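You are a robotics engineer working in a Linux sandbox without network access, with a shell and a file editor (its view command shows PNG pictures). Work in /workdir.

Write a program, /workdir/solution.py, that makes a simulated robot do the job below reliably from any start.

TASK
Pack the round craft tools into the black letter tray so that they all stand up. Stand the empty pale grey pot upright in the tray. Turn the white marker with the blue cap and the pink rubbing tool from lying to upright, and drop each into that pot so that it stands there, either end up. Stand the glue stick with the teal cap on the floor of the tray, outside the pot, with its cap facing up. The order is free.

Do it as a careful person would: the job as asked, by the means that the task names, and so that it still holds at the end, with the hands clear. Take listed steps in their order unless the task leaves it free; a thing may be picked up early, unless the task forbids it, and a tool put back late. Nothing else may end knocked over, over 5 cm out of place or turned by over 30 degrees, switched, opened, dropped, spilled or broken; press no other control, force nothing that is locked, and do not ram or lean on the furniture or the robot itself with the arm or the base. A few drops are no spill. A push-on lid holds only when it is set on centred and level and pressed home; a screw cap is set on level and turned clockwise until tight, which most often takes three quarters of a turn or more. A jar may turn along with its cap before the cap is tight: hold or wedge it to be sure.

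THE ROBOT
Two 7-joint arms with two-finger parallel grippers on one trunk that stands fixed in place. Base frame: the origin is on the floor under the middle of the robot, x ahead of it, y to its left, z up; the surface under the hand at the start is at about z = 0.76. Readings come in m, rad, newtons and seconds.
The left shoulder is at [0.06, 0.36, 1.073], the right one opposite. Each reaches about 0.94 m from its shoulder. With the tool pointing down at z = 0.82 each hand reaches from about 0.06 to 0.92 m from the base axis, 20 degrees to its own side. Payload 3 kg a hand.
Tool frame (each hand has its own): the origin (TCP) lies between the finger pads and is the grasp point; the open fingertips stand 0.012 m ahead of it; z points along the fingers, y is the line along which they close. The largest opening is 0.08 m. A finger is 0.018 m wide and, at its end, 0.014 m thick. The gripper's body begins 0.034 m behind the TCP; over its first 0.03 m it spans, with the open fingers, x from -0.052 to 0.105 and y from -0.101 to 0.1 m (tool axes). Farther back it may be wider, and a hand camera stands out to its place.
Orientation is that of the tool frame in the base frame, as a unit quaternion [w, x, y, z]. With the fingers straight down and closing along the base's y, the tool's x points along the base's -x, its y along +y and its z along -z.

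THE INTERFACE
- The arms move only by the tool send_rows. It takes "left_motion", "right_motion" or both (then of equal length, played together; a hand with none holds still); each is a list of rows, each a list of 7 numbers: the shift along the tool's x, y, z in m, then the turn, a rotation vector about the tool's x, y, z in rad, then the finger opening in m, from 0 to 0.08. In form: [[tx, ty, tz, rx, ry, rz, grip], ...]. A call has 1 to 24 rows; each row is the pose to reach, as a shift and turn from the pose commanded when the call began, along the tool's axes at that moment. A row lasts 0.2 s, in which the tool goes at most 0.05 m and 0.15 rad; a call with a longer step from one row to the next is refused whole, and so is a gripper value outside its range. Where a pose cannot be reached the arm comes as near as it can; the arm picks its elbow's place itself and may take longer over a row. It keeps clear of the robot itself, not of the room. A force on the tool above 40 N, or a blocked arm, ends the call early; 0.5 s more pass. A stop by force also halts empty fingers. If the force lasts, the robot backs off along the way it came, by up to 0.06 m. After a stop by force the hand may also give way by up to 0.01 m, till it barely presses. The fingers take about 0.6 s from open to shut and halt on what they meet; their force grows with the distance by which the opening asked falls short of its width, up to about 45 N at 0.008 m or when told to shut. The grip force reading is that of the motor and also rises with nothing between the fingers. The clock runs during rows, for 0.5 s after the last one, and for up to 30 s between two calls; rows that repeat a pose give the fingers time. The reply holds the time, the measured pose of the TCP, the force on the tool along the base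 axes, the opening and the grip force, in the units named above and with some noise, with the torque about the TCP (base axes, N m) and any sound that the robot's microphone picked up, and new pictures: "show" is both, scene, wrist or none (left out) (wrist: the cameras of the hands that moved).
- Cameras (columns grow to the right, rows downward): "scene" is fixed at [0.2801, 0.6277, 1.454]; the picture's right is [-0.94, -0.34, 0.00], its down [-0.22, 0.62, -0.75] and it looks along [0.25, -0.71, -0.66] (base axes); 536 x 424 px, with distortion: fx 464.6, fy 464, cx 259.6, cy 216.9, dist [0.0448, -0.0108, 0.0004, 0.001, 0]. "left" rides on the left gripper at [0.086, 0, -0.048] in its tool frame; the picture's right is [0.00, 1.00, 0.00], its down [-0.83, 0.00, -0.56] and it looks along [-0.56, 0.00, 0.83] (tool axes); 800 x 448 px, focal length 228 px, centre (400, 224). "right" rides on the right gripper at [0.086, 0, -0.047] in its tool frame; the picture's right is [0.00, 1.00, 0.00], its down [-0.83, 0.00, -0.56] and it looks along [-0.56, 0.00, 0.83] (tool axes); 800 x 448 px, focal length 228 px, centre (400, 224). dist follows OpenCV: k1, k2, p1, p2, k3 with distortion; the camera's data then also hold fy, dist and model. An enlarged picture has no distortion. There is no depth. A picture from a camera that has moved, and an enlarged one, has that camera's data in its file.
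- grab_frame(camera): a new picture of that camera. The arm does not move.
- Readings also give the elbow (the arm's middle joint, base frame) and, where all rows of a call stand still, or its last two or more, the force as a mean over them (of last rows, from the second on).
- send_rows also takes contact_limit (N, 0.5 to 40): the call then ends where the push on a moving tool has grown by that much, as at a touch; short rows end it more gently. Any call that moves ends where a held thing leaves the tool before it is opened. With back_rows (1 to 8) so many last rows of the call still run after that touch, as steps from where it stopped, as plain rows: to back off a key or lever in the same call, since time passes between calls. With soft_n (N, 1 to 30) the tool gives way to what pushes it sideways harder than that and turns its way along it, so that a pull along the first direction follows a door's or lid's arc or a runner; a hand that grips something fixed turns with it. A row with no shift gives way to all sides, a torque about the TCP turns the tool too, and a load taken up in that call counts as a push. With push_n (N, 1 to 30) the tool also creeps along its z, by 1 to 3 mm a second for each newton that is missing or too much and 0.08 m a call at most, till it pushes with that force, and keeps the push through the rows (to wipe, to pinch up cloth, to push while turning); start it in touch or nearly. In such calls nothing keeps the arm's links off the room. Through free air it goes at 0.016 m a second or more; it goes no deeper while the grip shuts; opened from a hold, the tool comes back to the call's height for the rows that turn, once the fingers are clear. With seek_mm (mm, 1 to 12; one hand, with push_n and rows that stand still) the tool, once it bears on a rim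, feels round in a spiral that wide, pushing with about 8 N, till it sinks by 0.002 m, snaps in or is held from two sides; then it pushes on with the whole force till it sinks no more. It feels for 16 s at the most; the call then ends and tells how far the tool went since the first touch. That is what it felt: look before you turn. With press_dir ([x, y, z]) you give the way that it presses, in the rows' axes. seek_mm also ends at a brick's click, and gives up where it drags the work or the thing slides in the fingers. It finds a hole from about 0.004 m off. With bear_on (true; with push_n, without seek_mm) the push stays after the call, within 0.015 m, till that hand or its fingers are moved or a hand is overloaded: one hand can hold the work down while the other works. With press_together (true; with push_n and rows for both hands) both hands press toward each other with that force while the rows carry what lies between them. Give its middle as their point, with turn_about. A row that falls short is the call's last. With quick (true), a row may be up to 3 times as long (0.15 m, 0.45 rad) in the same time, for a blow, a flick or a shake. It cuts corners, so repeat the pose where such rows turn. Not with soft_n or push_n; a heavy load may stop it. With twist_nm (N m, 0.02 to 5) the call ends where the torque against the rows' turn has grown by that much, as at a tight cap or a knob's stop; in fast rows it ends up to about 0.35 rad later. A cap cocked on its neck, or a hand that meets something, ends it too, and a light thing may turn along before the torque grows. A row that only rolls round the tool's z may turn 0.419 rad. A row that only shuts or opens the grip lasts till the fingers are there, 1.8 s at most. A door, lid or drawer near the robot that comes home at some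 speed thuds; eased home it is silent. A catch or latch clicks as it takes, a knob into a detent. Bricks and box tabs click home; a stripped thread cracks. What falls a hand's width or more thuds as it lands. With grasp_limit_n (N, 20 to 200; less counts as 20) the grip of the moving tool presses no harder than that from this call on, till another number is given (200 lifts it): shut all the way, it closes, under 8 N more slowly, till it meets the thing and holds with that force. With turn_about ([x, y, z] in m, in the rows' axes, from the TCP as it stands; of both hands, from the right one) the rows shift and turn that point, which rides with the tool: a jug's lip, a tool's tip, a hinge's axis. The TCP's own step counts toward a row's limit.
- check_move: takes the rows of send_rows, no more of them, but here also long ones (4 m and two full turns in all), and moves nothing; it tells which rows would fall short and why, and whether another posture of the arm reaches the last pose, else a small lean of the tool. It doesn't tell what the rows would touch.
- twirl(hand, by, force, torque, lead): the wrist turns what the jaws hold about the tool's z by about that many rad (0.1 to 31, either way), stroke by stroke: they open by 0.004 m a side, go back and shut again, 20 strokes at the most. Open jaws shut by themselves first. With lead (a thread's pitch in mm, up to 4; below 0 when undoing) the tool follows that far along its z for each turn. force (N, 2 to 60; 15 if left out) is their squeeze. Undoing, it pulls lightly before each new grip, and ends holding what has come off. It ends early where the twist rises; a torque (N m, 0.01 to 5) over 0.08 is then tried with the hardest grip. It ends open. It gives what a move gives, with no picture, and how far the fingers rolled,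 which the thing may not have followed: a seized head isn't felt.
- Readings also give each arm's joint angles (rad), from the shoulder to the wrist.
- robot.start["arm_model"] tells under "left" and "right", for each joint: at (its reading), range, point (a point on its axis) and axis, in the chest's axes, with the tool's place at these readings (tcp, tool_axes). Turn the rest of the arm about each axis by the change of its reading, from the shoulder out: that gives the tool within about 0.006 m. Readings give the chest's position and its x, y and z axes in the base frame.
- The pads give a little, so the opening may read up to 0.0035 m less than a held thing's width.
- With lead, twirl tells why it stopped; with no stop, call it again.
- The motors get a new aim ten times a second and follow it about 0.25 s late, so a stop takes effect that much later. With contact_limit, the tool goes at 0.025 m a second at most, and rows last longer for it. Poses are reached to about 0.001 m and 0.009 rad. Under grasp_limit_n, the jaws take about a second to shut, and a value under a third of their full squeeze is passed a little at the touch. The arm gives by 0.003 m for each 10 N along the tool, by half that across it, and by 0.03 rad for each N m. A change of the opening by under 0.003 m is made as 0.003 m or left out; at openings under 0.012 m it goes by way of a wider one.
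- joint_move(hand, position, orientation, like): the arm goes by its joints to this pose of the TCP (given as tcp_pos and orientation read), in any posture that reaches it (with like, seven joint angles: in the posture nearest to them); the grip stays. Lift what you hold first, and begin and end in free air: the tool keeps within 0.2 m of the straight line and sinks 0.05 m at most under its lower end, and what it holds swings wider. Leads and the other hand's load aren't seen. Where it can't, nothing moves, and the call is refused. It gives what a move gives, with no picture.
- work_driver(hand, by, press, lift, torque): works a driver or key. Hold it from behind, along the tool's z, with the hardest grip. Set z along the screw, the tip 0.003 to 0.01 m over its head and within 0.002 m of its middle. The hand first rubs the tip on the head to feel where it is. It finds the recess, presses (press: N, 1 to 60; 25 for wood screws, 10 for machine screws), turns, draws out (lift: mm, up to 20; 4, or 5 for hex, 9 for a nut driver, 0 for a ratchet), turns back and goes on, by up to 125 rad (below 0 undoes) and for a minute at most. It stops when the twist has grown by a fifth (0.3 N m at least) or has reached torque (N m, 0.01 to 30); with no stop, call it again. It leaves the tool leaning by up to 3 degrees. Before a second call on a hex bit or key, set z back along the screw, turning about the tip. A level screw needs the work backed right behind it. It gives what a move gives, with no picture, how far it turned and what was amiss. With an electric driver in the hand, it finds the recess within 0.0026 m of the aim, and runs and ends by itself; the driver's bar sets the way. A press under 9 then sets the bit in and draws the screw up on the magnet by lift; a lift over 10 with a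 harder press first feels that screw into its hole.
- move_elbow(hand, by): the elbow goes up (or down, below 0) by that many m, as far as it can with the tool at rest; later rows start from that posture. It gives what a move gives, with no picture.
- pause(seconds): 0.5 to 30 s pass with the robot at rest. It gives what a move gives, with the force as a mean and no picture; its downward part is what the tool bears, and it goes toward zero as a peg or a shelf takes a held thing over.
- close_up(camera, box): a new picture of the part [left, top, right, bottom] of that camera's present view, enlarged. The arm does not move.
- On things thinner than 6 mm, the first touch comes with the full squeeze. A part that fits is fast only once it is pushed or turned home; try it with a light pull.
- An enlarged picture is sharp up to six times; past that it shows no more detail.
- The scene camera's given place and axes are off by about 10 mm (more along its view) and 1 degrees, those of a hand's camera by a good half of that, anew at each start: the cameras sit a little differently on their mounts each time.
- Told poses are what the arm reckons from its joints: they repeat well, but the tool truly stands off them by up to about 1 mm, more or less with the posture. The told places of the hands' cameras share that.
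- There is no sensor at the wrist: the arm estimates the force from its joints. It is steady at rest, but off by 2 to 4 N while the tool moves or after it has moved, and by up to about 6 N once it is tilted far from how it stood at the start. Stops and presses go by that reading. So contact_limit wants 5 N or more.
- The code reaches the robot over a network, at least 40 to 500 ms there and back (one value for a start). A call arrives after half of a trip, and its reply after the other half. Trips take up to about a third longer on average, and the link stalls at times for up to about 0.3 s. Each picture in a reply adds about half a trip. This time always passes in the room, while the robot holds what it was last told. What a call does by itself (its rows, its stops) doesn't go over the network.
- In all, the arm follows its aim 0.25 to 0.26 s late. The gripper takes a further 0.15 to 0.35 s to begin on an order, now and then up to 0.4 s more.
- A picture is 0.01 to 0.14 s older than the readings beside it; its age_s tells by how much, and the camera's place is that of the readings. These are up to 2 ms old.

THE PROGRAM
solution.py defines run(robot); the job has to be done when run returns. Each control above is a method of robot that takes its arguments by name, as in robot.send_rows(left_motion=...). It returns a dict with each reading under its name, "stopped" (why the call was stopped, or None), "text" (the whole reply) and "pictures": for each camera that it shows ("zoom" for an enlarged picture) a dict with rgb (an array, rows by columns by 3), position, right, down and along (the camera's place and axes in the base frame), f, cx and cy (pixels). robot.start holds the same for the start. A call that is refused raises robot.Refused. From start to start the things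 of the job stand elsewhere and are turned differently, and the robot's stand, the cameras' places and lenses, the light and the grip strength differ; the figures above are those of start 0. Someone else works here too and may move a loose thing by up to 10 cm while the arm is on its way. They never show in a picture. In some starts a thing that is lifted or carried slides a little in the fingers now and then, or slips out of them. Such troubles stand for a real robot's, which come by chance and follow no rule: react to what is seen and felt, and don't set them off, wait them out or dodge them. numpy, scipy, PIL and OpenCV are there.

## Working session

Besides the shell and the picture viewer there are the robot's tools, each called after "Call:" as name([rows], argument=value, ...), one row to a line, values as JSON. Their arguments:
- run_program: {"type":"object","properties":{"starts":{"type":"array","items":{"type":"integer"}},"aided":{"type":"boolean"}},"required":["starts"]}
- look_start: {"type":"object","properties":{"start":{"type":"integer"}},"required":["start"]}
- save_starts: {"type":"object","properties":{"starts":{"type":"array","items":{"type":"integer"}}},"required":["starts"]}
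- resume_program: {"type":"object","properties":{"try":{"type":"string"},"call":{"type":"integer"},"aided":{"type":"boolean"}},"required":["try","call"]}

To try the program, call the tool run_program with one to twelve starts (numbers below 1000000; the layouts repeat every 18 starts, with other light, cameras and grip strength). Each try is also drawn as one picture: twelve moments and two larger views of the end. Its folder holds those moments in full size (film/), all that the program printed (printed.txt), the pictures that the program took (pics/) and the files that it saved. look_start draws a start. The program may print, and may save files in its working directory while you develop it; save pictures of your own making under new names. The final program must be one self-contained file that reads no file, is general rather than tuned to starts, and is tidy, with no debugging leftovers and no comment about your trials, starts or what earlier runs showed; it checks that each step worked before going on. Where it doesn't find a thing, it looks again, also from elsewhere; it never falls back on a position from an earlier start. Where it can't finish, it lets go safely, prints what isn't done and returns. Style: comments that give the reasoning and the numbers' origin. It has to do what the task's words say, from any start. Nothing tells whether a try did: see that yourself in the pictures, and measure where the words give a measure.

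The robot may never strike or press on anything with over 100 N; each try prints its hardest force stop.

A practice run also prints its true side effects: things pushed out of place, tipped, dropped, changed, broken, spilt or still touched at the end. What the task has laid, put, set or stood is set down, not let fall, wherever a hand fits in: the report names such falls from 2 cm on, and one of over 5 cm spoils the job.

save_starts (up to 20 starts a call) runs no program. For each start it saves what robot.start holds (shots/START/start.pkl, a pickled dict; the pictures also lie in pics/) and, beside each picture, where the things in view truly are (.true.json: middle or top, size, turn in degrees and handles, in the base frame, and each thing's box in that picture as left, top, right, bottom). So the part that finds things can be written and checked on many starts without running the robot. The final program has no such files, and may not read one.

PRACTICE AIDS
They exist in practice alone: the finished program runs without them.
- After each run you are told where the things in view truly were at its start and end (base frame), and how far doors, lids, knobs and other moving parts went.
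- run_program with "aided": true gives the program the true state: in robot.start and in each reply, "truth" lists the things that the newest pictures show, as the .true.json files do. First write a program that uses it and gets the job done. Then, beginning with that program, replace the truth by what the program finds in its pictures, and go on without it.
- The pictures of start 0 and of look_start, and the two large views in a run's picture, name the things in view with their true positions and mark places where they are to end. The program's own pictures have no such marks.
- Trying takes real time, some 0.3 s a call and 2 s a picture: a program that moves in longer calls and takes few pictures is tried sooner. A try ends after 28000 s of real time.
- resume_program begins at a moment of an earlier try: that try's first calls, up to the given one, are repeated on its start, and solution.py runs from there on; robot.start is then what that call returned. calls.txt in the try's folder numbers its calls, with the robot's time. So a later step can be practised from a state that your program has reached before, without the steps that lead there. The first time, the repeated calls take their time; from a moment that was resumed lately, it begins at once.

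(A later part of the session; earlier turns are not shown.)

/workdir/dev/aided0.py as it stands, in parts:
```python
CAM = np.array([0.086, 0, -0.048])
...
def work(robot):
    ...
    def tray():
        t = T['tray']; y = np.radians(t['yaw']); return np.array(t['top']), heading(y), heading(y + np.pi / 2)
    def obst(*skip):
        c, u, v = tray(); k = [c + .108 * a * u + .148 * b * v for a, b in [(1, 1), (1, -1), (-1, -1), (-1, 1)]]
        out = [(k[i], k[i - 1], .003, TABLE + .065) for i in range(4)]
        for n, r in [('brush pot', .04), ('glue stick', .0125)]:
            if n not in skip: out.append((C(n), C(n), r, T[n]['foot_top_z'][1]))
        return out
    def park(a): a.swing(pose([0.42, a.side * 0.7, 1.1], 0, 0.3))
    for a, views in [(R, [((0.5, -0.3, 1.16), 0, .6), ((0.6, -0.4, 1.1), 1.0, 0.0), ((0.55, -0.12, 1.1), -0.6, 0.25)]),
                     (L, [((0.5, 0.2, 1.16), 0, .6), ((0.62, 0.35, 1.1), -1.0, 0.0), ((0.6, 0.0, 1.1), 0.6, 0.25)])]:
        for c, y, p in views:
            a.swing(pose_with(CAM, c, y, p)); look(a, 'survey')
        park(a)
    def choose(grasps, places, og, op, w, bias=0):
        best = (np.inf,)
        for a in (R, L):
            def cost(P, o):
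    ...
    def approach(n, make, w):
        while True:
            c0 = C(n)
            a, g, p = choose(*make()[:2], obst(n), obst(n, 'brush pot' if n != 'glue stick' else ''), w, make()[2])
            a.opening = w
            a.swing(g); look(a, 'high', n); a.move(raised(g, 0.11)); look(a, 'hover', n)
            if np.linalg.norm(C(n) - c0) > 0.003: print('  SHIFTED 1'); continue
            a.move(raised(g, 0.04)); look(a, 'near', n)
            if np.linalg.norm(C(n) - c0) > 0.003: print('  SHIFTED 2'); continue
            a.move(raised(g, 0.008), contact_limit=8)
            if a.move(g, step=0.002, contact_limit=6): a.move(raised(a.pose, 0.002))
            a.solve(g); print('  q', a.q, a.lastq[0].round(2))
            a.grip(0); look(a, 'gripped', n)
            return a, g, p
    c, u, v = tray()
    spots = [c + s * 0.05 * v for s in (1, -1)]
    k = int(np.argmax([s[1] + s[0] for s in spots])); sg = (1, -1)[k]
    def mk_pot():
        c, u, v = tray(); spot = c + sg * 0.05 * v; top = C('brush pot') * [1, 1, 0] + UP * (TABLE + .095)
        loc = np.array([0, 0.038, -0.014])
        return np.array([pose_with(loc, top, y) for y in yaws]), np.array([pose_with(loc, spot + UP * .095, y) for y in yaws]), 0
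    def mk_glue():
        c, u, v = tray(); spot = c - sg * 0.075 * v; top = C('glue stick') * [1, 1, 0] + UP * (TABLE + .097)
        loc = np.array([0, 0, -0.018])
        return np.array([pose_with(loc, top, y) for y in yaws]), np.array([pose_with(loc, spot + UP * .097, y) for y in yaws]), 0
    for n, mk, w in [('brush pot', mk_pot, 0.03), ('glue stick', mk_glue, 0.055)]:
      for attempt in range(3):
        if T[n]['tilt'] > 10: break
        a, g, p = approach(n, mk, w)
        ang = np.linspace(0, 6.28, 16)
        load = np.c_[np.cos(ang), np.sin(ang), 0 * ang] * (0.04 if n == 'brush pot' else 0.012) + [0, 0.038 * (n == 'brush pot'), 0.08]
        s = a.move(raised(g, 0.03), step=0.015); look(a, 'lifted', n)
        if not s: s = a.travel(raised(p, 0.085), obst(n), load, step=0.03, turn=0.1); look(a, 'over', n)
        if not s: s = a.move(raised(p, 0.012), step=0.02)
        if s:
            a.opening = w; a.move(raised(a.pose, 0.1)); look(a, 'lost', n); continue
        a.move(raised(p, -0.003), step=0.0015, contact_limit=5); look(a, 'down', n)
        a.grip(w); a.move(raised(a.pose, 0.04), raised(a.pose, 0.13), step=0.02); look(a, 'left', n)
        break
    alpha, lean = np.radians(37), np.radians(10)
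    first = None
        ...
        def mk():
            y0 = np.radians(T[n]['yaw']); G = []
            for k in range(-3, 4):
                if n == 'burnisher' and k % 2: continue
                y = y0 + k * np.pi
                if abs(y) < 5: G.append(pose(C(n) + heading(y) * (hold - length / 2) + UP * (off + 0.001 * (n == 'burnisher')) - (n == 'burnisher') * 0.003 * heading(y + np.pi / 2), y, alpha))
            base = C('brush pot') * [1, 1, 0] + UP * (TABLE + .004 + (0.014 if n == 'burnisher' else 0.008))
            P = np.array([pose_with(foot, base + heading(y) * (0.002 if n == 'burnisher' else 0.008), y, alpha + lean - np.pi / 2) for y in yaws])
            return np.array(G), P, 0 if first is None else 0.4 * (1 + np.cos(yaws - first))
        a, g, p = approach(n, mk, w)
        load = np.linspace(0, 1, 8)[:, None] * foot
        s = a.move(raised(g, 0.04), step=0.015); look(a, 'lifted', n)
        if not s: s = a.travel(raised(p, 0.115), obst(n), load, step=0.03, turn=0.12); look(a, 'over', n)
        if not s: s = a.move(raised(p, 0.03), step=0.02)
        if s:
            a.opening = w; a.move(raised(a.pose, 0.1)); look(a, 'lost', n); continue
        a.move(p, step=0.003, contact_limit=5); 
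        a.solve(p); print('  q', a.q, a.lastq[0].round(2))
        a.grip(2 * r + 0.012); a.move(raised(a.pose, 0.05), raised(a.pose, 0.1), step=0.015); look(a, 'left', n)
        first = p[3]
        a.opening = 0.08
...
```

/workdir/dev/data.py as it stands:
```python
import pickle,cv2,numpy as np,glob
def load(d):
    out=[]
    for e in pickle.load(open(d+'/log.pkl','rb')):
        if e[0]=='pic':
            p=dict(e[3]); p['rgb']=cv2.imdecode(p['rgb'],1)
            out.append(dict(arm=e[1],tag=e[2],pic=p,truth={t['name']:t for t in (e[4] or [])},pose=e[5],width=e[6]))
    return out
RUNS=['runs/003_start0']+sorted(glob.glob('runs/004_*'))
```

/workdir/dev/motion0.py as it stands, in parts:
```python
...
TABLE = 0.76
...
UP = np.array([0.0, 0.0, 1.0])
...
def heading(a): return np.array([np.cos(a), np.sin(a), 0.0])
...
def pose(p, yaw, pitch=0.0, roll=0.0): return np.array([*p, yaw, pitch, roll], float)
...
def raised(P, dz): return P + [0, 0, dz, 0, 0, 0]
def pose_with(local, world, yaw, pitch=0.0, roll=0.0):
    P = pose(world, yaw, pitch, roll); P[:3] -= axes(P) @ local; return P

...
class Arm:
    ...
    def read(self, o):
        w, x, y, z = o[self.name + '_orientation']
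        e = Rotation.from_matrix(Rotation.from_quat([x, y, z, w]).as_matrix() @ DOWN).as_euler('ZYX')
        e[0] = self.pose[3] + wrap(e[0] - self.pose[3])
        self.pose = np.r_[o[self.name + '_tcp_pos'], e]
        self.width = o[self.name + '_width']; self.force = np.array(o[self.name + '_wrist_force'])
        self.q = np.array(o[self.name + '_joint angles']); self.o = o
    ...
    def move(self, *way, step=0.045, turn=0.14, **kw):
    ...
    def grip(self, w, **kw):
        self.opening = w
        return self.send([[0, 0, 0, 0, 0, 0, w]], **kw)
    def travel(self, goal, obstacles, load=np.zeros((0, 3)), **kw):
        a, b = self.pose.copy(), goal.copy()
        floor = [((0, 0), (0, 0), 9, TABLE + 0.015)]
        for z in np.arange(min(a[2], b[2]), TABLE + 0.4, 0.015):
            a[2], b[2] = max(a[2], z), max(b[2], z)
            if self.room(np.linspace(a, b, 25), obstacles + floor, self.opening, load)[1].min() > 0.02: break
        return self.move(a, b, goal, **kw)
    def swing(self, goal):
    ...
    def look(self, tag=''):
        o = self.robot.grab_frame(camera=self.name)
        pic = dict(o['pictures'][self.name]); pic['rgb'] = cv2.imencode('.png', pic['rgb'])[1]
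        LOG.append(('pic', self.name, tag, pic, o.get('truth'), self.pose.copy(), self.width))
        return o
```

View /tmp/a.png

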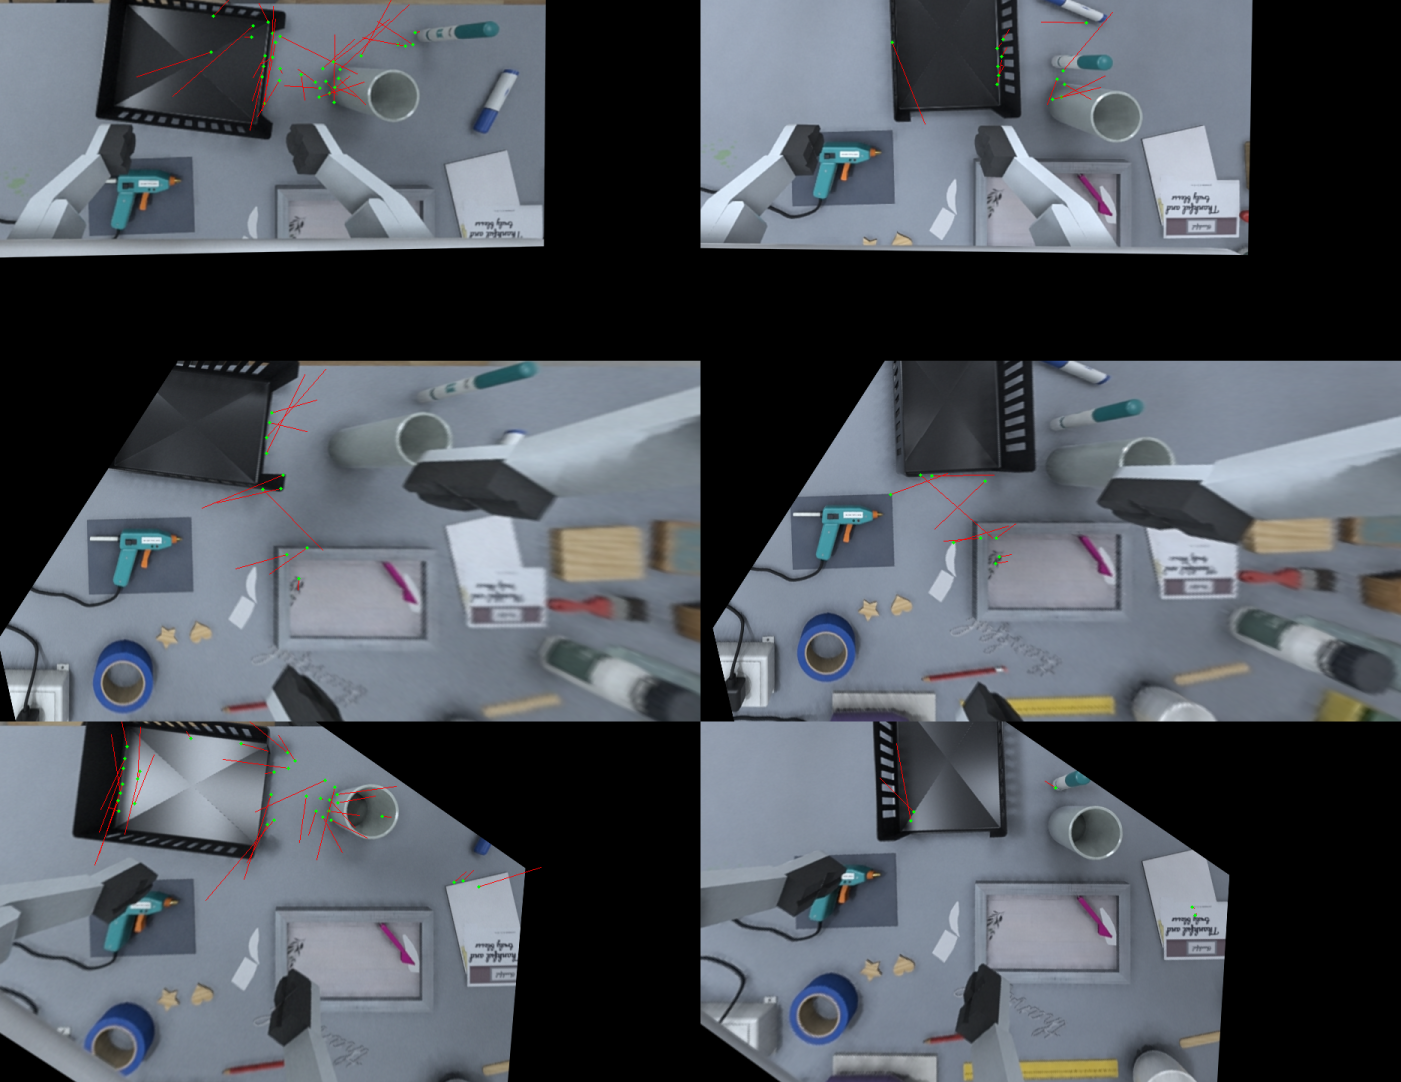

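```bash
cd /workdir && python3 - <<'E'
a=open('dev/aided0.py').read()
i=a.index("    for a, views in"); j=a.index("        park(a)\n")
a=a[:i]+"""    rng = np.random.default_rng(int(abs(L.pose[0]) * 1e4))
    park(L)
    for a in (R, L):
        for x, y, z, yw, p in [(.42, -.25, 1.16, 0, .3), (.68, .05, 1.07, -1.1, .2), (.55, -.15, 1.06, 0.2, -.2), (.74, -.33, 1.07, 1.6, .2), (.82, -.12, 1.09, 3.1, .55)]:
            a.swing(pose_with(CAM, (x, -a.side * y, z), -a.side * yw, p)); look(a, 'survey')
"""+a[j:]
a=a.replace("    c, u, v = tray()\n    spots","""    def spill(a, n, p, h):
        goal = raised(p, h); d = np.linalg.norm((goal - a.pose)[:2]); back = rng.uniform(0.03, 0.13) if n == 'brush pot' else rng.uniform(0.02, 0.2)
        P = goal + (a.pose - goal) * min(0.8, back / d); P[2] = goal[2]
        up = a.pose.copy(); up[2] = P[2]
        if not a.move(up, P, step=0.03, turn=0.1): look(a, 'held', n)
        a.grip(0.06); a.move(raised(a.pose, 0.05)); robot.pause(seconds=1.5); look(a, 'fell', n)
        if a is L: park(L)
        for y, h, pt in [(0.3, 0.3, 0.45), (1.8, 0.3, 0.0), (-0.9, 0.3, 0.0)]:
            c = C(n) * [1, 1, 0] + UP * (TABLE + h) - heading(y) * (0.0 if pt else 0.11)
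            if C(n)[1] < 0.15 and C(n)[0] < 0.7 and C(n)[2] > 0.7: R.swing(pose_with(CAM, c, y, pt)); look(R, 'around', n)
    c, u, v = tray()
    spots""")
a=a.replace("        if not s: s = a.travel(raised(p, 0.085)","        spill(a, n, p, 0.08 if n == 'brush pot' else 0.11); break\n        if not s: s = a.travel(raised(p, 0.085)")
a=a.replace("        if not s: s = a.travel(raised(p, 0.115)","        spill(a, n, p, 0.115); break\n        if not s: s = a.travel(raised(p, 0.115)")
a=a.replace("base = C('brush pot') * [1, 1, 0]","base = spots[k0] * [1, 1, 0]").replace("sg = (1, -1)[k]","sg = (1, -1)[k]; k0 = k")
a=a.replace("; look(a, 'gripped', n)","").replace("; look(a, 'high', n)","")
open('dev/aided1.py','w').write(a)
E
cat dev/motion0.py dev/aided1.py > solution.py; python3 -c "import solution"
```

```text
(no output)
```

Call:
run_program(starts=[7,8,9,10,11,12,13,15], aided=true)

```text
start 7: the program ran to its end; ended at 153 s after 104 calls; force stops 0; side effects: glue stick tipped; glue stick on the floor; brush pot was dropped, not set down; glue stick was dropped, not set down; picture: runs/005_start7/film.png
truly, at the start (base frame, m): brush pot middle [0.452, -0.089, 0.807], turned -64.0 degrees; tray top [0.468, -0.356, 0.764], turned -172.0 degrees; marker pen middle [0.494, 0.239, 0.769], turned -55.0 degrees; burnisher middle [0.769, 0.028, 0.772], turned -140.0 degrees; glue stick middle [0.49, 0.069, 0.808], turned -53.0 degrees; letter tray middle [0.468, -0.356, 0.792], turned -172.0 degrees; glue gun switch middle [0.685, -0.49, 0.792], slid to 0.0 (shut 0.0, open 0.008); glue gun trigger middle [0.72, -0.458, 0.775], slid to -0.0 (shut 0.0, open 0.012); hot glue gun middle [0.72, -0.455, 0.775], turned -90.0 degrees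; white backing board middle [0.733, 0.218, 0.761], turned -77.0 degrees; loaded glue stick middle [0.685, -0.523, 0.776], slid to 0.0 (shut 0.0, open 0.05); silicone glue mat middle [0.725, -0.47, 0.761], turned -88.0 degrees; small leaf transfer middle [0.782, -0.244, 0.76], its own corners [[0.746, -0.238, 0.76], [0.769, -0.255, 0.76], [0.796, -0.254, 0.76], [0.818, -0.236, 0.76]], 100% lying open; spent backing paper middle [0.762, 0.184, 0.763], its own corners [[0.734, 0.198, 0.763], [0.732, 0.172, 0.763], [0.79, 0.175, 0.763], [0.792, 0.191, 0.763]], 100% lying open
truly, at the end (base frame, m): brush pot middle [0.466, -0.25, 0.815], turned -62.0 degrees; tray top [0.468, -0.356, 0.764], turned -172.0 degrees; marker pen middle [0.507, -0.276, 0.773], turned -106.0 degrees; burnisher middle [0.777, 0.025, 0.771], turned -136.0 degrees; letter tray middle [0.468, -0.356, 0.792], turned -172.0 degrees; small leaf transfer middle [0.782, -0.244, 0.76], its own corners [[0.746, -0.238, 0.76], [0.769, -0.255, 0.76], [0.796, -0.254, 0.76], [0.818, -0.236, 0.76]], 100% lying open; glue gun trigger middle [0.72, -0.458, 0.775], slid to -0.0 (shut 0.0, open 0.012); hot glue gun middle [0.72, -0.455, 0.775], turned -90.0 degrees; silicone glue mat middle [0.725, -0.47, 0.761], turned -88.0 degrees; loaded glue stick middle [0.685, -0.523, 0.776], slid to 0.0 (shut 0.0, open 0.05); large leaf transfer middle [0.836, -0.265, 0.76], its own corners [[0.819, -0.24, 0.76], [0.804, -0.265, 0.76], [0.851, -0.292, 0.76], [0.871, -0.266, 0.76]], 100% lying open; framed sign middle [0.8, -0.05, 0.767], turned -90.0 degrees
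truly, parts that move: glue gun switch slides from 0 (shut) to 8 (open) mm: 0 at the start, 0 to 0 on the way, 0 at the end; glue gun trigger slides from 0 (shut) to 12 (open) mm: -0 at the start, -0 to -0 on the way, -0 at the end; loaded glue stick slides from 0 (shut) to 50 (open) mm: 0 at the start, 0 to 0 on the way, 0 at the end

start 8: the program ran to its end; ended at 229 s after 123 calls; force stops 0; side effects: brush pot tipped; glue stick tipped; glue stick was dropped, not set down; burnisher was dropped, not set down; glue stick was let fall 15 cm into its place; picture: runs/005_start8/film.png
truly, at the start (base frame, m): brush pot middle [0.569, 0.142, 0.807], turned 8.0 degrees; tray top [0.474, -0.325, 0.764], turned 103.0 degrees; marker pen middle [0.513, 0.295, 0.769], turned -114.0 degrees; burnisher middle [0.769, 0.078, 0.772], turned -140.0 degrees; glue stick middle [0.412, -0.142, 0.808], turned 20.0 degrees; letter tray middle [0.474, -0.325, 0.792], turned 103.0 degrees; white backing board middle [0.733, 0.268, 0.761], turned -77.0 degrees; glue gun switch middle [0.685, -0.44, 0.792], slid to 0.0 (shut 0.0, open 0.008); spent backing paper middle [0.762, 0.234, 0.763], its own corners [[0.734, 0.248, 0.763], [0.732, 0.222, 0.763], [0.79, 0.224, 0.763], [0.792, 0.24, 0.763]], 100% lying open; hot glue gun middle [0.72, -0.405, 0.775], turned -90.0 degrees; glue gun trigger middle [0.72, -0.408, 0.775], slid to -0.0 (shut 0.0, open 0.012); loaded glue stick middle [0.685, -0.473, 0.776], slid to 0.0 (shut 0.0, open 0.05); silicone glue mat middle [0.725, -0.42, 0.761], turned -88.0 degrees; printout middle [0.801, 0.304, 0.763], its own corners [[0.741, 0.379, 0.763], [0.744, 0.227, 0.763], [0.86, 0.229, 0.763], [0.857, 0.381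, 0.761]], 100% lying open; olive sprig transfer middle [0.79, 0.113, 0.767], its own corners [[0.79, 0.126, 0.767], [0.754, 0.097, 0.767], [0.823, 0.111, 0.767], [0.828, 0.13, 0.767]], 100% lying open; bare wood plaque middle [0.71, 0.47, 0.766], turned -87.0 degrees
truly, at the end (base frame, m): brush pot middle [0.551, -0.288, 0.804], turned 14.0 degrees; tray top [0.474, -0.325, 0.764], turned 103.0 degrees; marker pen middle [0.417, -0.371, 0.772], turned -84.0 degrees; burnisher middle [0.648, -0.296, 0.766], turned -64.0 degrees; glue stick middle [0.391, -0.153, 0.773], turned 14.0 degrees; letter tray middle [0.474, -0.325, 0.792], turned 103.0 degrees; glue gun switch middle [0.685, -0.44, 0.792], slid to 0.0 (shut 0.0, open 0.008); loaded glue stick middle [0.685, -0.473, 0.776], slid to 0.0 (shut 0.0, open 0.05); hot glue gun middle [0.72, -0.405, 0.775], turned -90.0 degrees; glue gun trigger middle [0.72, -0.408, 0.775], slid to -0.0 (shut 0.0, open 0.012); silicone glue mat middle [0.725, -0.42, 0.761], turned -88.0 degrees
truly, parts that move: glue gun switch slides from 0 (shut) to 8 (open) mm: 0 at the start, 0 to 0 on the way, 0 at the end; glue gun trigger slides from 0 (shut) to 12 (open) mm: -0 at the start, -0 to -0 on the way, -0 at the end; loaded glue stick slides from 0 (shut) to 50 (open) mm: 0 at the start, 0 to 0 on the way, 0 at the end

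start 9: the program ran to its end; ended at 187 s after 120 calls; force stops 0; side effects: glue stick was dropped, not set down; burnisher was dropped, not set down; glue stick was let fall 10 cm into its place; picture: runs/005_start9/film.png
truly, at the start (base frame, m): brush pot middle [0.399, -0.061, 0.807], turned 40.0 degrees; tray top [0.449, -0.316, 0.764], turned 90.0 degrees; marker pen middle [0.449, 0.042, 0.769], turned 161.0 degrees; burnisher middle [0.769, 0.028, 0.772], turned -140.0 degrees; glue stick middle [0.368, 0.128, 0.808], turned 58.0 degrees; letter tray middle [0.449, -0.316, 0.792], turned 90.0 degrees; spent backing paper middle [0.762, 0.184, 0.763], its own corners [[0.734, 0.198, 0.763], [0.732, 0.172, 0.763], [0.79, 0.175, 0.763], [0.792, 0.191, 0.763]], 100% lying open; olive sprig transfer middle [0.79, 0.063, 0.767], its own corners [[0.79, 0.076, 0.767], [0.754, 0.047, 0.767], [0.823, 0.061, 0.767], [0.828, 0.08, 0.767]], 100% lying open; white backing board middle [0.733, 0.218, 0.761], turned -77.0 degrees; glue gun switch middle [0.685, -0.49, 0.792], slid to 0.0 (shut 0.0, open 0.008)
truly, at the end (base frame, m): brush pot middle [0.476, -0.253, 0.811], turned 42.0 degrees; tray top [0.449, -0.316, 0.764], turned 90.0 degrees; marker pen middle [0.485, -0.172, 0.769], turned 180.0 degrees; burnisher middle [0.597, -0.194, 0.765], turned -83.0 degrees; glue stick middle [0.372, -0.254, 0.812], turned 58.0 degrees; letter tray middle [0.449, -0.316, 0.792], turned 90.0 degrees; small leaf transfer middle [0.782, -0.244, 0.76], its own corners [[0.746, -0.238, 0.76], [0.769, -0.255, 0.76], [0.796, -0.254, 0.76], [0.818, -0.236, 0.76]], 100% lying open; framed sign middle [0.8, -0.05, 0.767], turned -90.0 degrees
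truly, parts that move: glue gun switch slides from 0 (shut) to 8 (open) mm: 0 at the start, 0 to 0 on the way, 0 at the end; glue gun trigger slides from 0 (shut) to 12 (open) mm: -0 at the start, -0 to -0 on the way, -0 at the end; loaded glue stick slides from 0 (shut) to 50 (open) mm: 0 at the start, 0 to 0 on the way, 0 at the end

start 10: the program ran to its end; ended at 174 s after 109 calls; force stops 0; side effects: brush pot tipped; glue stick tipped; glue stick was dropped, not set down; glue stick was let fall 14 cm into its place; picture: runs/005_start10/film.png
truly, at the start (base frame, m): brush pot middle [0.442, 0.016, 0.807], turned -3.0 degrees; tray top [0.45, -0.269, 0.764], turned 8.0 degrees; marker pen middle [0.463, 0.132, 0.769], turned -8.0 degrees; burnisher middle [0.769, 0.078, 0.772], turned -140.0 degrees; glue stick middle [0.366, 0.057, 0.808], turned 60.0 degrees; white backing board middle [0.733, 0.268, 0.761], turned -77.0 degrees; glue gun switch middle [0.685, -0.44, 0.792], slid to 0.0 (shut 0.0, open 0.008); spent backing paper middle [0.762, 0.234, 0.763], its own corners [[0.734, 0.248, 0.763], [0.732, 0.222, 0.763], [0.79, 0.225, 0.763], [0.792, 0.241, 0.763]], 100% lying open; letter tray middle [0.45, -0.269, 0.792], turned 8.0 degrees; glue gun trigger middle [0.72, -0.408, 0.775], slid to -0.0 (shut 0.0, open 0.012); hot glue gun middle [0.72, -0.405, 0.775], turned -90.0 degrees; printout middle [0.801, 0.304, 0.763], its own corners [[0.741, 0.379, 0.763], [0.744, 0.227, 0.763], [0.86, 0.229, 0.763], [0.857, 0.381, 0.761]], 100% lying open; bare wood plaque middle [0.71, 0.47, 0.766], turned -87.0 degrees; loaded glue stick middle [0.685, -0.473, 0.776], slid to 0.0 (shut 0.0, open 0.05); silicone glue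 mat middle [0.725, -0.42, 0.761], turned -88.0 degrees; small leaf transfer middle [0.782, -0.194, 0.76], its own corners [[0.746, -0.188, 0.76], [0.769, -0.205, 0.76], [0.796, -0.204, 0.76], [0.818, -0.186, 0.76]], 100% lying open
truly, at the end (base frame, m): brush pot middle [0.443, -0.202, 0.804], turned 8.0 degrees; tray top [0.45, -0.269, 0.764], turned 8.0 degrees; marker pen middle [0.187, 0.118, 0.055], turned 46.0 degrees; burnisher middle [0.619, -0.046, 0.765], turned 69.0 degrees; glue stick middle [0.434, -0.318, 0.777], turned 94.0 degrees; letter tray middle [0.45, -0.269, 0.792], turned 8.0 degrees; old wood plaque middle [0.7, 0.665, 0.766], turned -94.0 degrees
truly, parts that move: glue gun switch slides from 0 (shut) to 8 (open) mm: 0 at the start, 0 to 0 on the way, 0 at the end; glue gun trigger slides from 0 (shut) to 12 (open) mm: -0 at the start, -0 to -0 on the way, -0 at the end; loaded glue stick slides from 0 (shut) to 50 (open) mm: 0 at the start, 0 to 0 on the way, 0 at the end

start 11: the program ran to its end; ended at 215 s after 116 calls; force stops 0; side effects: glue stick tipped; brush pot was dropped, not set down; picture: runs/005_start11/film.png
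truly, at the start (base frame, m): brush pot middle [0.63, 0.012, 0.807], turned 176.0 degrees; tray top [0.523, -0.246, 0.764], turned -30.0 degrees; marker pen middle [0.574, 0.181, 0.769], turned -140.0 degrees; burnisher middle [0.819, 0.128, 0.772], turned -140.0 degrees; glue stick middle [0.487, 0.008, 0.808], turned -75.0 degrees; letter tray middle [0.523, -0.246, 0.792], turned -30.0 degrees; glue gun switch middle [0.735, -0.39, 0.792], slid to 0.0 (shut 0.0, open 0.008); hot glue gun middle [0.77, -0.355, 0.775], turned -90.0 degrees; glue gun trigger middle [0.77, -0.358, 0.775], slid to -0.0 (shut 0.0, open 0.012); white backing board middle [0.783, 0.318, 0.761], turned -77.0 degrees; loaded glue stick middle [0.735, -0.423, 0.776], slid to 0.0 (shut 0.0, open 0.05); spent backing paper middle [0.812, 0.284, 0.763], its own corners [[0.784, 0.298, 0.763], [0.782, 0.272, 0.763], [0.84, 0.274, 0.763], [0.842, 0.29, 0.763]], 100% lying open; silicone glue mat middle [0.775, -0.37, 0.761], turned -88.0 degrees; small leaf transfer middle [0.832, -0.144, 0.76], its own corners [[0.796, -0.139, 0.76], [0.819, -0.155, 0.76], [0.846, -0.154, 0.76], [0.868, -0.136, 0.76]], 100% lying open
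truly, at the end (base frame, m): brush pot middle [0.544, -0.17, 0.811], turned -180.0 degrees; tray top [0.523, -0.245, 0.764], turned -30.0 degrees; marker pen middle [0.563, -0.117, 0.774], turned 151.0 degrees; burnisher middle [0.649, -0.055, 0.771], turned 111.0 degrees; glue stick middle [0.579, 0.018, 0.773], turned -84.0 degrees; letter tray middle [0.523, -0.245, 0.792], turned -30.0 degrees; small leaf transfer middle [0.832, -0.144, 0.76], its own corners [[0.796, -0.139, 0.76], [0.819, -0.155, 0.76], [0.846, -0.154, 0.76], [0.868, -0.136, 0.76]], 100% lying open; glue gun switch middle [0.735, -0.39, 0.792], slid to 0.0 (shut 0.0, open 0.008); glue gun trigger middle [0.77, -0.358, 0.775], slid to -0.0 (shut 0.0, open 0.012); framed sign middle [0.85, 0.05, 0.767], turned -90.0 degrees; hot glue gun middle [0.77, -0.355, 0.775], turned -90.0 degrees; large leaf transfer middle [0.886, -0.165, 0.76], its own corners [[0.869, -0.14, 0.76], [0.854, -0.165, 0.76], [0.901, -0.192, 0.76], [0.92, -0.167, 0.76]], 100% lying open; silicone glue mat middle [0.775, -0.37, 0.761], turned -88.0 degrees; loaded glue stick middle [0.735, -0.423, 0.776], slid to 0.0 (shut 0.0, open 0.05)
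truly, parts that move: glue gun switch slides from 0 (shut) to 8 (open) mm: 0 at the start, 0 to 0 on the way, 0 at the end; glue gun trigger slides from 0 (shut) to 12 (open) mm: -0 at the start, -0 to -0 on the way, -0 at the end; loaded glue stick slides from 0 (shut) to 50 (open) mm: 0 at the start, 0 to 0 on the way, 0 at the end

start 12: the program ran to its end; ended at 202 s after 116 calls; force stops 0; side effects: glue stick tipped; brush pot was dropped, not set down; glue stick was dropped, not set down; glue stick was let fall 9 cm into its place; picture: runs/005_start12/film.png
truly, at the start (base frame, m): brush pot middle [0.551, 0.157, 0.807], turned 32.0 degrees; tray top [0.522, -0.381, 0.764], turned -178.0 degrees; marker pen middle [0.445, 0.32, 0.769], turned 67.0 degrees; burnisher middle [0.819, 0.078, 0.772], turned -140.0 degrees; glue stick middle [0.416, 0.066, 0.808], turned 23.0 degrees; letter tray middle [0.522, -0.381, 0.792], turned -178.0 degrees; white backing board middle [0.783, 0.268, 0.761], turned -77.0 degrees; glue gun switch middle [0.735, -0.44, 0.792], slid to 0.0 (shut 0.0, open 0.008)
truly, at the end (base frame, m): brush pot middle [0.499, -0.284, 0.811], turned 31.0 degrees; tray top [0.522, -0.381, 0.764], turned -178.0 degrees; marker pen middle [0.492, -0.291, 0.832], turned -112.0 degrees; burnisher middle [0.644, -0.139, 0.765], turned 164.0 degrees; glue stick middle [0.5, -0.374, 0.777], turned 5.0 degrees; letter tray middle [0.522, -0.381, 0.792], turned -178.0 degrees; glue gun switch middle [0.735, -0.44, 0.792], slid to 0.0 (shut 0.0, open 0.008); hot glue gun middle [0.77, -0.405, 0.775], turned -90.0 degrees; glue gun trigger middle [0.77, -0.408, 0.775], slid to -0.0 (shut 0.0, open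 0.012); loaded glue stick middle [0.735, -0.473, 0.776], slid to 0.0 (shut 0.0, open 0.05); silicone glue mat middle [0.775, -0.42, 0.761], turned -88.0 degrees; small leaf transfer middle [0.832, -0.194, 0.76], its own corners [[0.796, -0.188, 0.76], [0.819, -0.205, 0.76], [0.846, -0.204, 0.76], [0.868, -0.186, 0.76]], 100% lying open
truly, parts that move: glue gun switch slides from 0 (shut) to 8 (open) mm: 0 at the start, 0 to 0 on the way, 0 at the end; glue gun trigger slides from 0 (shut) to 12 (open) mm: -0 at the start, -0 to -0 on the way, -0 at the end; loaded glue stick slides from 0 (shut) to 50 (open) mm: 0 at the start, 0 to 0 on the way, 0 at the end

start 13: the program ran to its end; ended at 181 s after 118 calls; force stops 0; side effects: glue stick was dropped, not set down; glue stick was let fall 10 cm into its place; picture: runs/005_start13/film.png
truly, at the start (base frame, m): brush pot middle [0.599, -0.004, 0.807], turned -153.0 degrees; tray top [0.476, -0.262, 0.764], turned -25.0 degrees; marker pen middle [0.468, 0.039, 0.769], turned -69.0 degrees; burnisher middle [0.769, 0.078, 0.772], turned -140.0 degrees; glue stick middle [0.375, 0.031, 0.808], turned 44.0 degrees; letter tray middle [0.476, -0.262, 0.792], turned -25.0 degrees; white backing board middle [0.733, 0.268, 0.761], turned -77.0 degrees; glue gun switch middle [0.685, -0.44, 0.792], slid to 0.0 (shut 0.0, open 0.008); spent backing paper middle [0.762, 0.234, 0.763], its own corners [[0.734, 0.248, 0.763], [0.732, 0.222, 0.763], [0.79, 0.225, 0.763], [0.792, 0.241, 0.763]], 100% lying open; hot glue gun middle [0.72, -0.405, 0.775], turned -90.0 degrees; glue gun trigger middle [0.72, -0.408, 0.775], slid to -0.0 (shut 0.0, open 0.012); loaded glue stick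 middle [0.685, -0.473, 0.776], slid to 0.0 (shut 0.0, open 0.05); olive sprig transfer middle [0.79, 0.113, 0.767], its own corners [[0.79, 0.126, 0.767], [0.754, 0.097, 0.767], [0.823, 0.111, 0.767], [0.828, 0.13, 0.767]], 100% lying open; silicone glue mat middle [0.725, -0.42, 0.761], turned -88.0 degrees; printout middle [0.801, 0.304, 0.763], its own corners [[0.741, 0.379, 0.763], [0.744, 0.227, 0.763], [0.86, 0.229, 0.763], [0.857, 0.381, 0.761]], 100% lying open
truly, at the end (base frame, m): brush pot middle [0.519, -0.178, 0.811], turned -154.0 degrees; tray top [0.476, -0.262, 0.764], turned -25.0 degrees; marker pen middle [0.511, -0.186, 0.831], turned 9.0 degrees; burnisher middle [0.574, -0.224, 0.769], turned 55.0 degrees; glue stick middle [0.418, -0.198, 0.812], turned 43.0 degrees; letter tray middle [0.476, -0.262, 0.792], turned -25.0 degrees; small leaf transfer middle [0.782, -0.194, 0.76], its own corners [[0.746, -0.188, 0.76], [0.769, -0.205, 0.76], [0.796, -0.204, 0.76], [0.818, -0.186, 0.76]], 100% lying open; glue gun switch middle [0.685, -0.44, 0.792], slid to 0.0 (shut 0.0, open 0.008); glue gun trigger middle [0.72, -0.408, 0.775], slid to -0.0 (shut 0.0, open 0.012); hot glue gun middle [0.72, -0.405, 0.775], turned -90.0 degrees; silicone glue mat middle [0.725, -0.42, 0.761], turned -88.0 degrees; framed sign middle [0.8, 0.0, 0.767], turned -90.0 degrees; large leaf transfer middle [0.836, -0.215, 0.76], its own corners [[0.819, -0.19, 0.76], [0.804, -0.215, 0.76], [0.851, -0.242, 0.76], [0.871, -0.216, 0.76]], 100% lying open; loaded glue stick middle [0.685, -0.473, 0.776], slid to 0.0 (shut 0.0, open 0.05); old wood plaque middle [0.7, 0.665, 0.766], turned -94.0 degrees
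truly, parts that move: glue gun switch slides from 0 (shut) to 8 (open) mm: 0 at the start, 0 to 0 on the way, 0 at the end; glue gun trigger slides from 0 (shut) to 12 (open) mm: -0 at the start, -0 to -0 on the way, -0 at the end; loaded glue stick slides from 0 (shut) to 50 (open) mm: 0 at the start, 0 to 0 on the way, 0 at the end

start 15: the program ran to its end; ended at 209 s after 120 calls; force stops 0; side effects: brush pot tipped; glue stick was dropped, not set down; burnisher was dropped, not set down; glue stick was let fall 11 cm into its place; picture: runs/005_start15/film.png
truly, at the start (base frame, m): brush pot middle [0.597, -0.047, 0.807], turned -129.0 degrees; tray top [0.476, -0.318, 0.764], turned -95.0 degrees; marker pen middle [0.477, 0.297, 0.769], turned 0.0 degrees; burnisher middle [0.769, 0.078, 0.772], turned -140.0 degrees; glue stick middle [0.462, -0.164, 0.808], turned -79.0 degrees; letter tray middle [0.476, -0.318, 0.792], turned -95.0 degrees; glue gun switch middle [0.685, -0.44, 0.792], slid to 0.0 (shut 0.0, open 0.008); spent backing paper middle [0.762, 0.234, 0.763], its own corners [[0.734, 0.248, 0.763], [0.732, 0.222, 0.763], [0.79, 0.224, 0.763], [0.792, 0.24, 0.763]], 100% lying open; olive sprig transfer middle [0.79, 0.113, 0.767], its own corners [[0.79, 0.126, 0.767], [0.754, 0.097, 0.767], [0.823, 0.111, 0.767], [0.828, 0.13, 0.767]], 100% lying open; white backing board middle [0.733, 0.268, 0.761], turned -77.0 degrees; hot glue gun middle [0.72, -0.405, 0.775], turned -90.0 degrees; glue gun trigger middle [0.72, -0.408, 0.775], slid to -0.0 (shut 0.0, open 0.012); loaded glue stick middle [0.685, -0.473, 0.776], slid to 0.0 (shut 0.0, open 0.05); silicone glue mat middle [0.725, -0.42, 0.761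], turned -88.0 degrees; framed sign middle [0.8, 0.0, 0.767], turned -90.0 degrees; printout middle [0.801, 0.304, 0.763], its own corners [[0.741, 0.379, 0.763], [0.744, 0.227, 0.763], [0.86, 0.229, 0.763], [0.857, 0.381, 0.761]], 100% lying open
truly, at the end (base frame, m): brush pot middle [0.561, -0.113, 0.799], turned 175.0 degrees; tray top [0.476, -0.318, 0.764], turned -95.0 degrees; marker pen middle [0.589, -0.308, 0.773], turned -115.0 degrees; burnisher middle [0.672, -0.192, 0.766], turned -122.0 degrees; glue stick middle [0.418, -0.271, 0.812], turned -79.0 degrees; letter tray middle [0.476, -0.318, 0.792], turned -95.0 degrees; glue gun switch middle [0.685, -0.44, 0.792], slid to 0.0 (shut 0.0, open 0.008); glue gun trigger middle [0.72, -0.408, 0.775], slid to -0.0 (shut 0.0, open 0.012); hot glue gun middle [0.72, -0.405, 0.775], turned -90.0 degrees; loaded glue stick middle [0.685, -0.473, 0.776], slid to 0.0 (shut 0.0, open 0.05); silicone glue mat middle [0.725, -0.42, 0.761], turned -88.0 degrees; small leaf transfer middle [0.782, -0.194, 0.76], its own corners [[0.746, -0.189, 0.76], [0.769, -0.205, 0.76], [0.796, -0.204, 0.76], [0.818, -0.186, 0.76]], 100% lying open; large leaf transfer middle [0.836, -0.215, 0.76], its own corners [[0.819, -0.19, 0.76], [0.804, -0.215, 0.76], [0.851, -0.242, 0.76], [0.87, -0.217, 0.76]], 100% lying open; wooden heart middle [0.872, -0.301, 0.762], turned -70.0 degrees; wooden star middle [0.887, -0.365, 0.762], turned -98.0 degrees; framed sign middle [0.8, 0.0, 0.767], turned -90.0 degrees
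truly, parts that move: glue gun switch slides from 0 (shut) to 8 (open) mm: 0 at the start, 0 to 0 on the way, 0 at the end; glue gun trigger slides from 0 (shut) to 12 (open) mm: -0 at the start, -0 to -0 on the way, -0 at the end; loaded glue stick slides from 0 (shut) to 50 (open) mm: 0 at the start, 0 to 0 on the way, 0 at the end
```

```bash
cd /workdir; grep -h -E "REFUSED|SHORT" runs/005*/out.txt | cut -c1-200; python3 - <<'E'
import sys; sys.path.insert(0,'dev')
from data import *
ims=[]
for d in sorted(glob.glob('runs/005*')):
    D=[e for e in load(d) if e['tag']=='around']
    im=D[-3]['pic']['rgb'][20:340,200:600,::-1].copy(); cv2.putText(im,d[9:],(3,14),0,0.5,(0,0,255),1); ims.append(im)
cv2.imwrite('/tmp/a.png',np.vstack([np.hstack(ims[:4]),np.hstack(ims[4:])]))
E
```

```text
  REFUSED it found no way there; nothing moved
  SHORT [-0.008 -0.004  0.003  0.242 -0.081  0.002] ]
  REFUSED it found no way there; nothing moved
```

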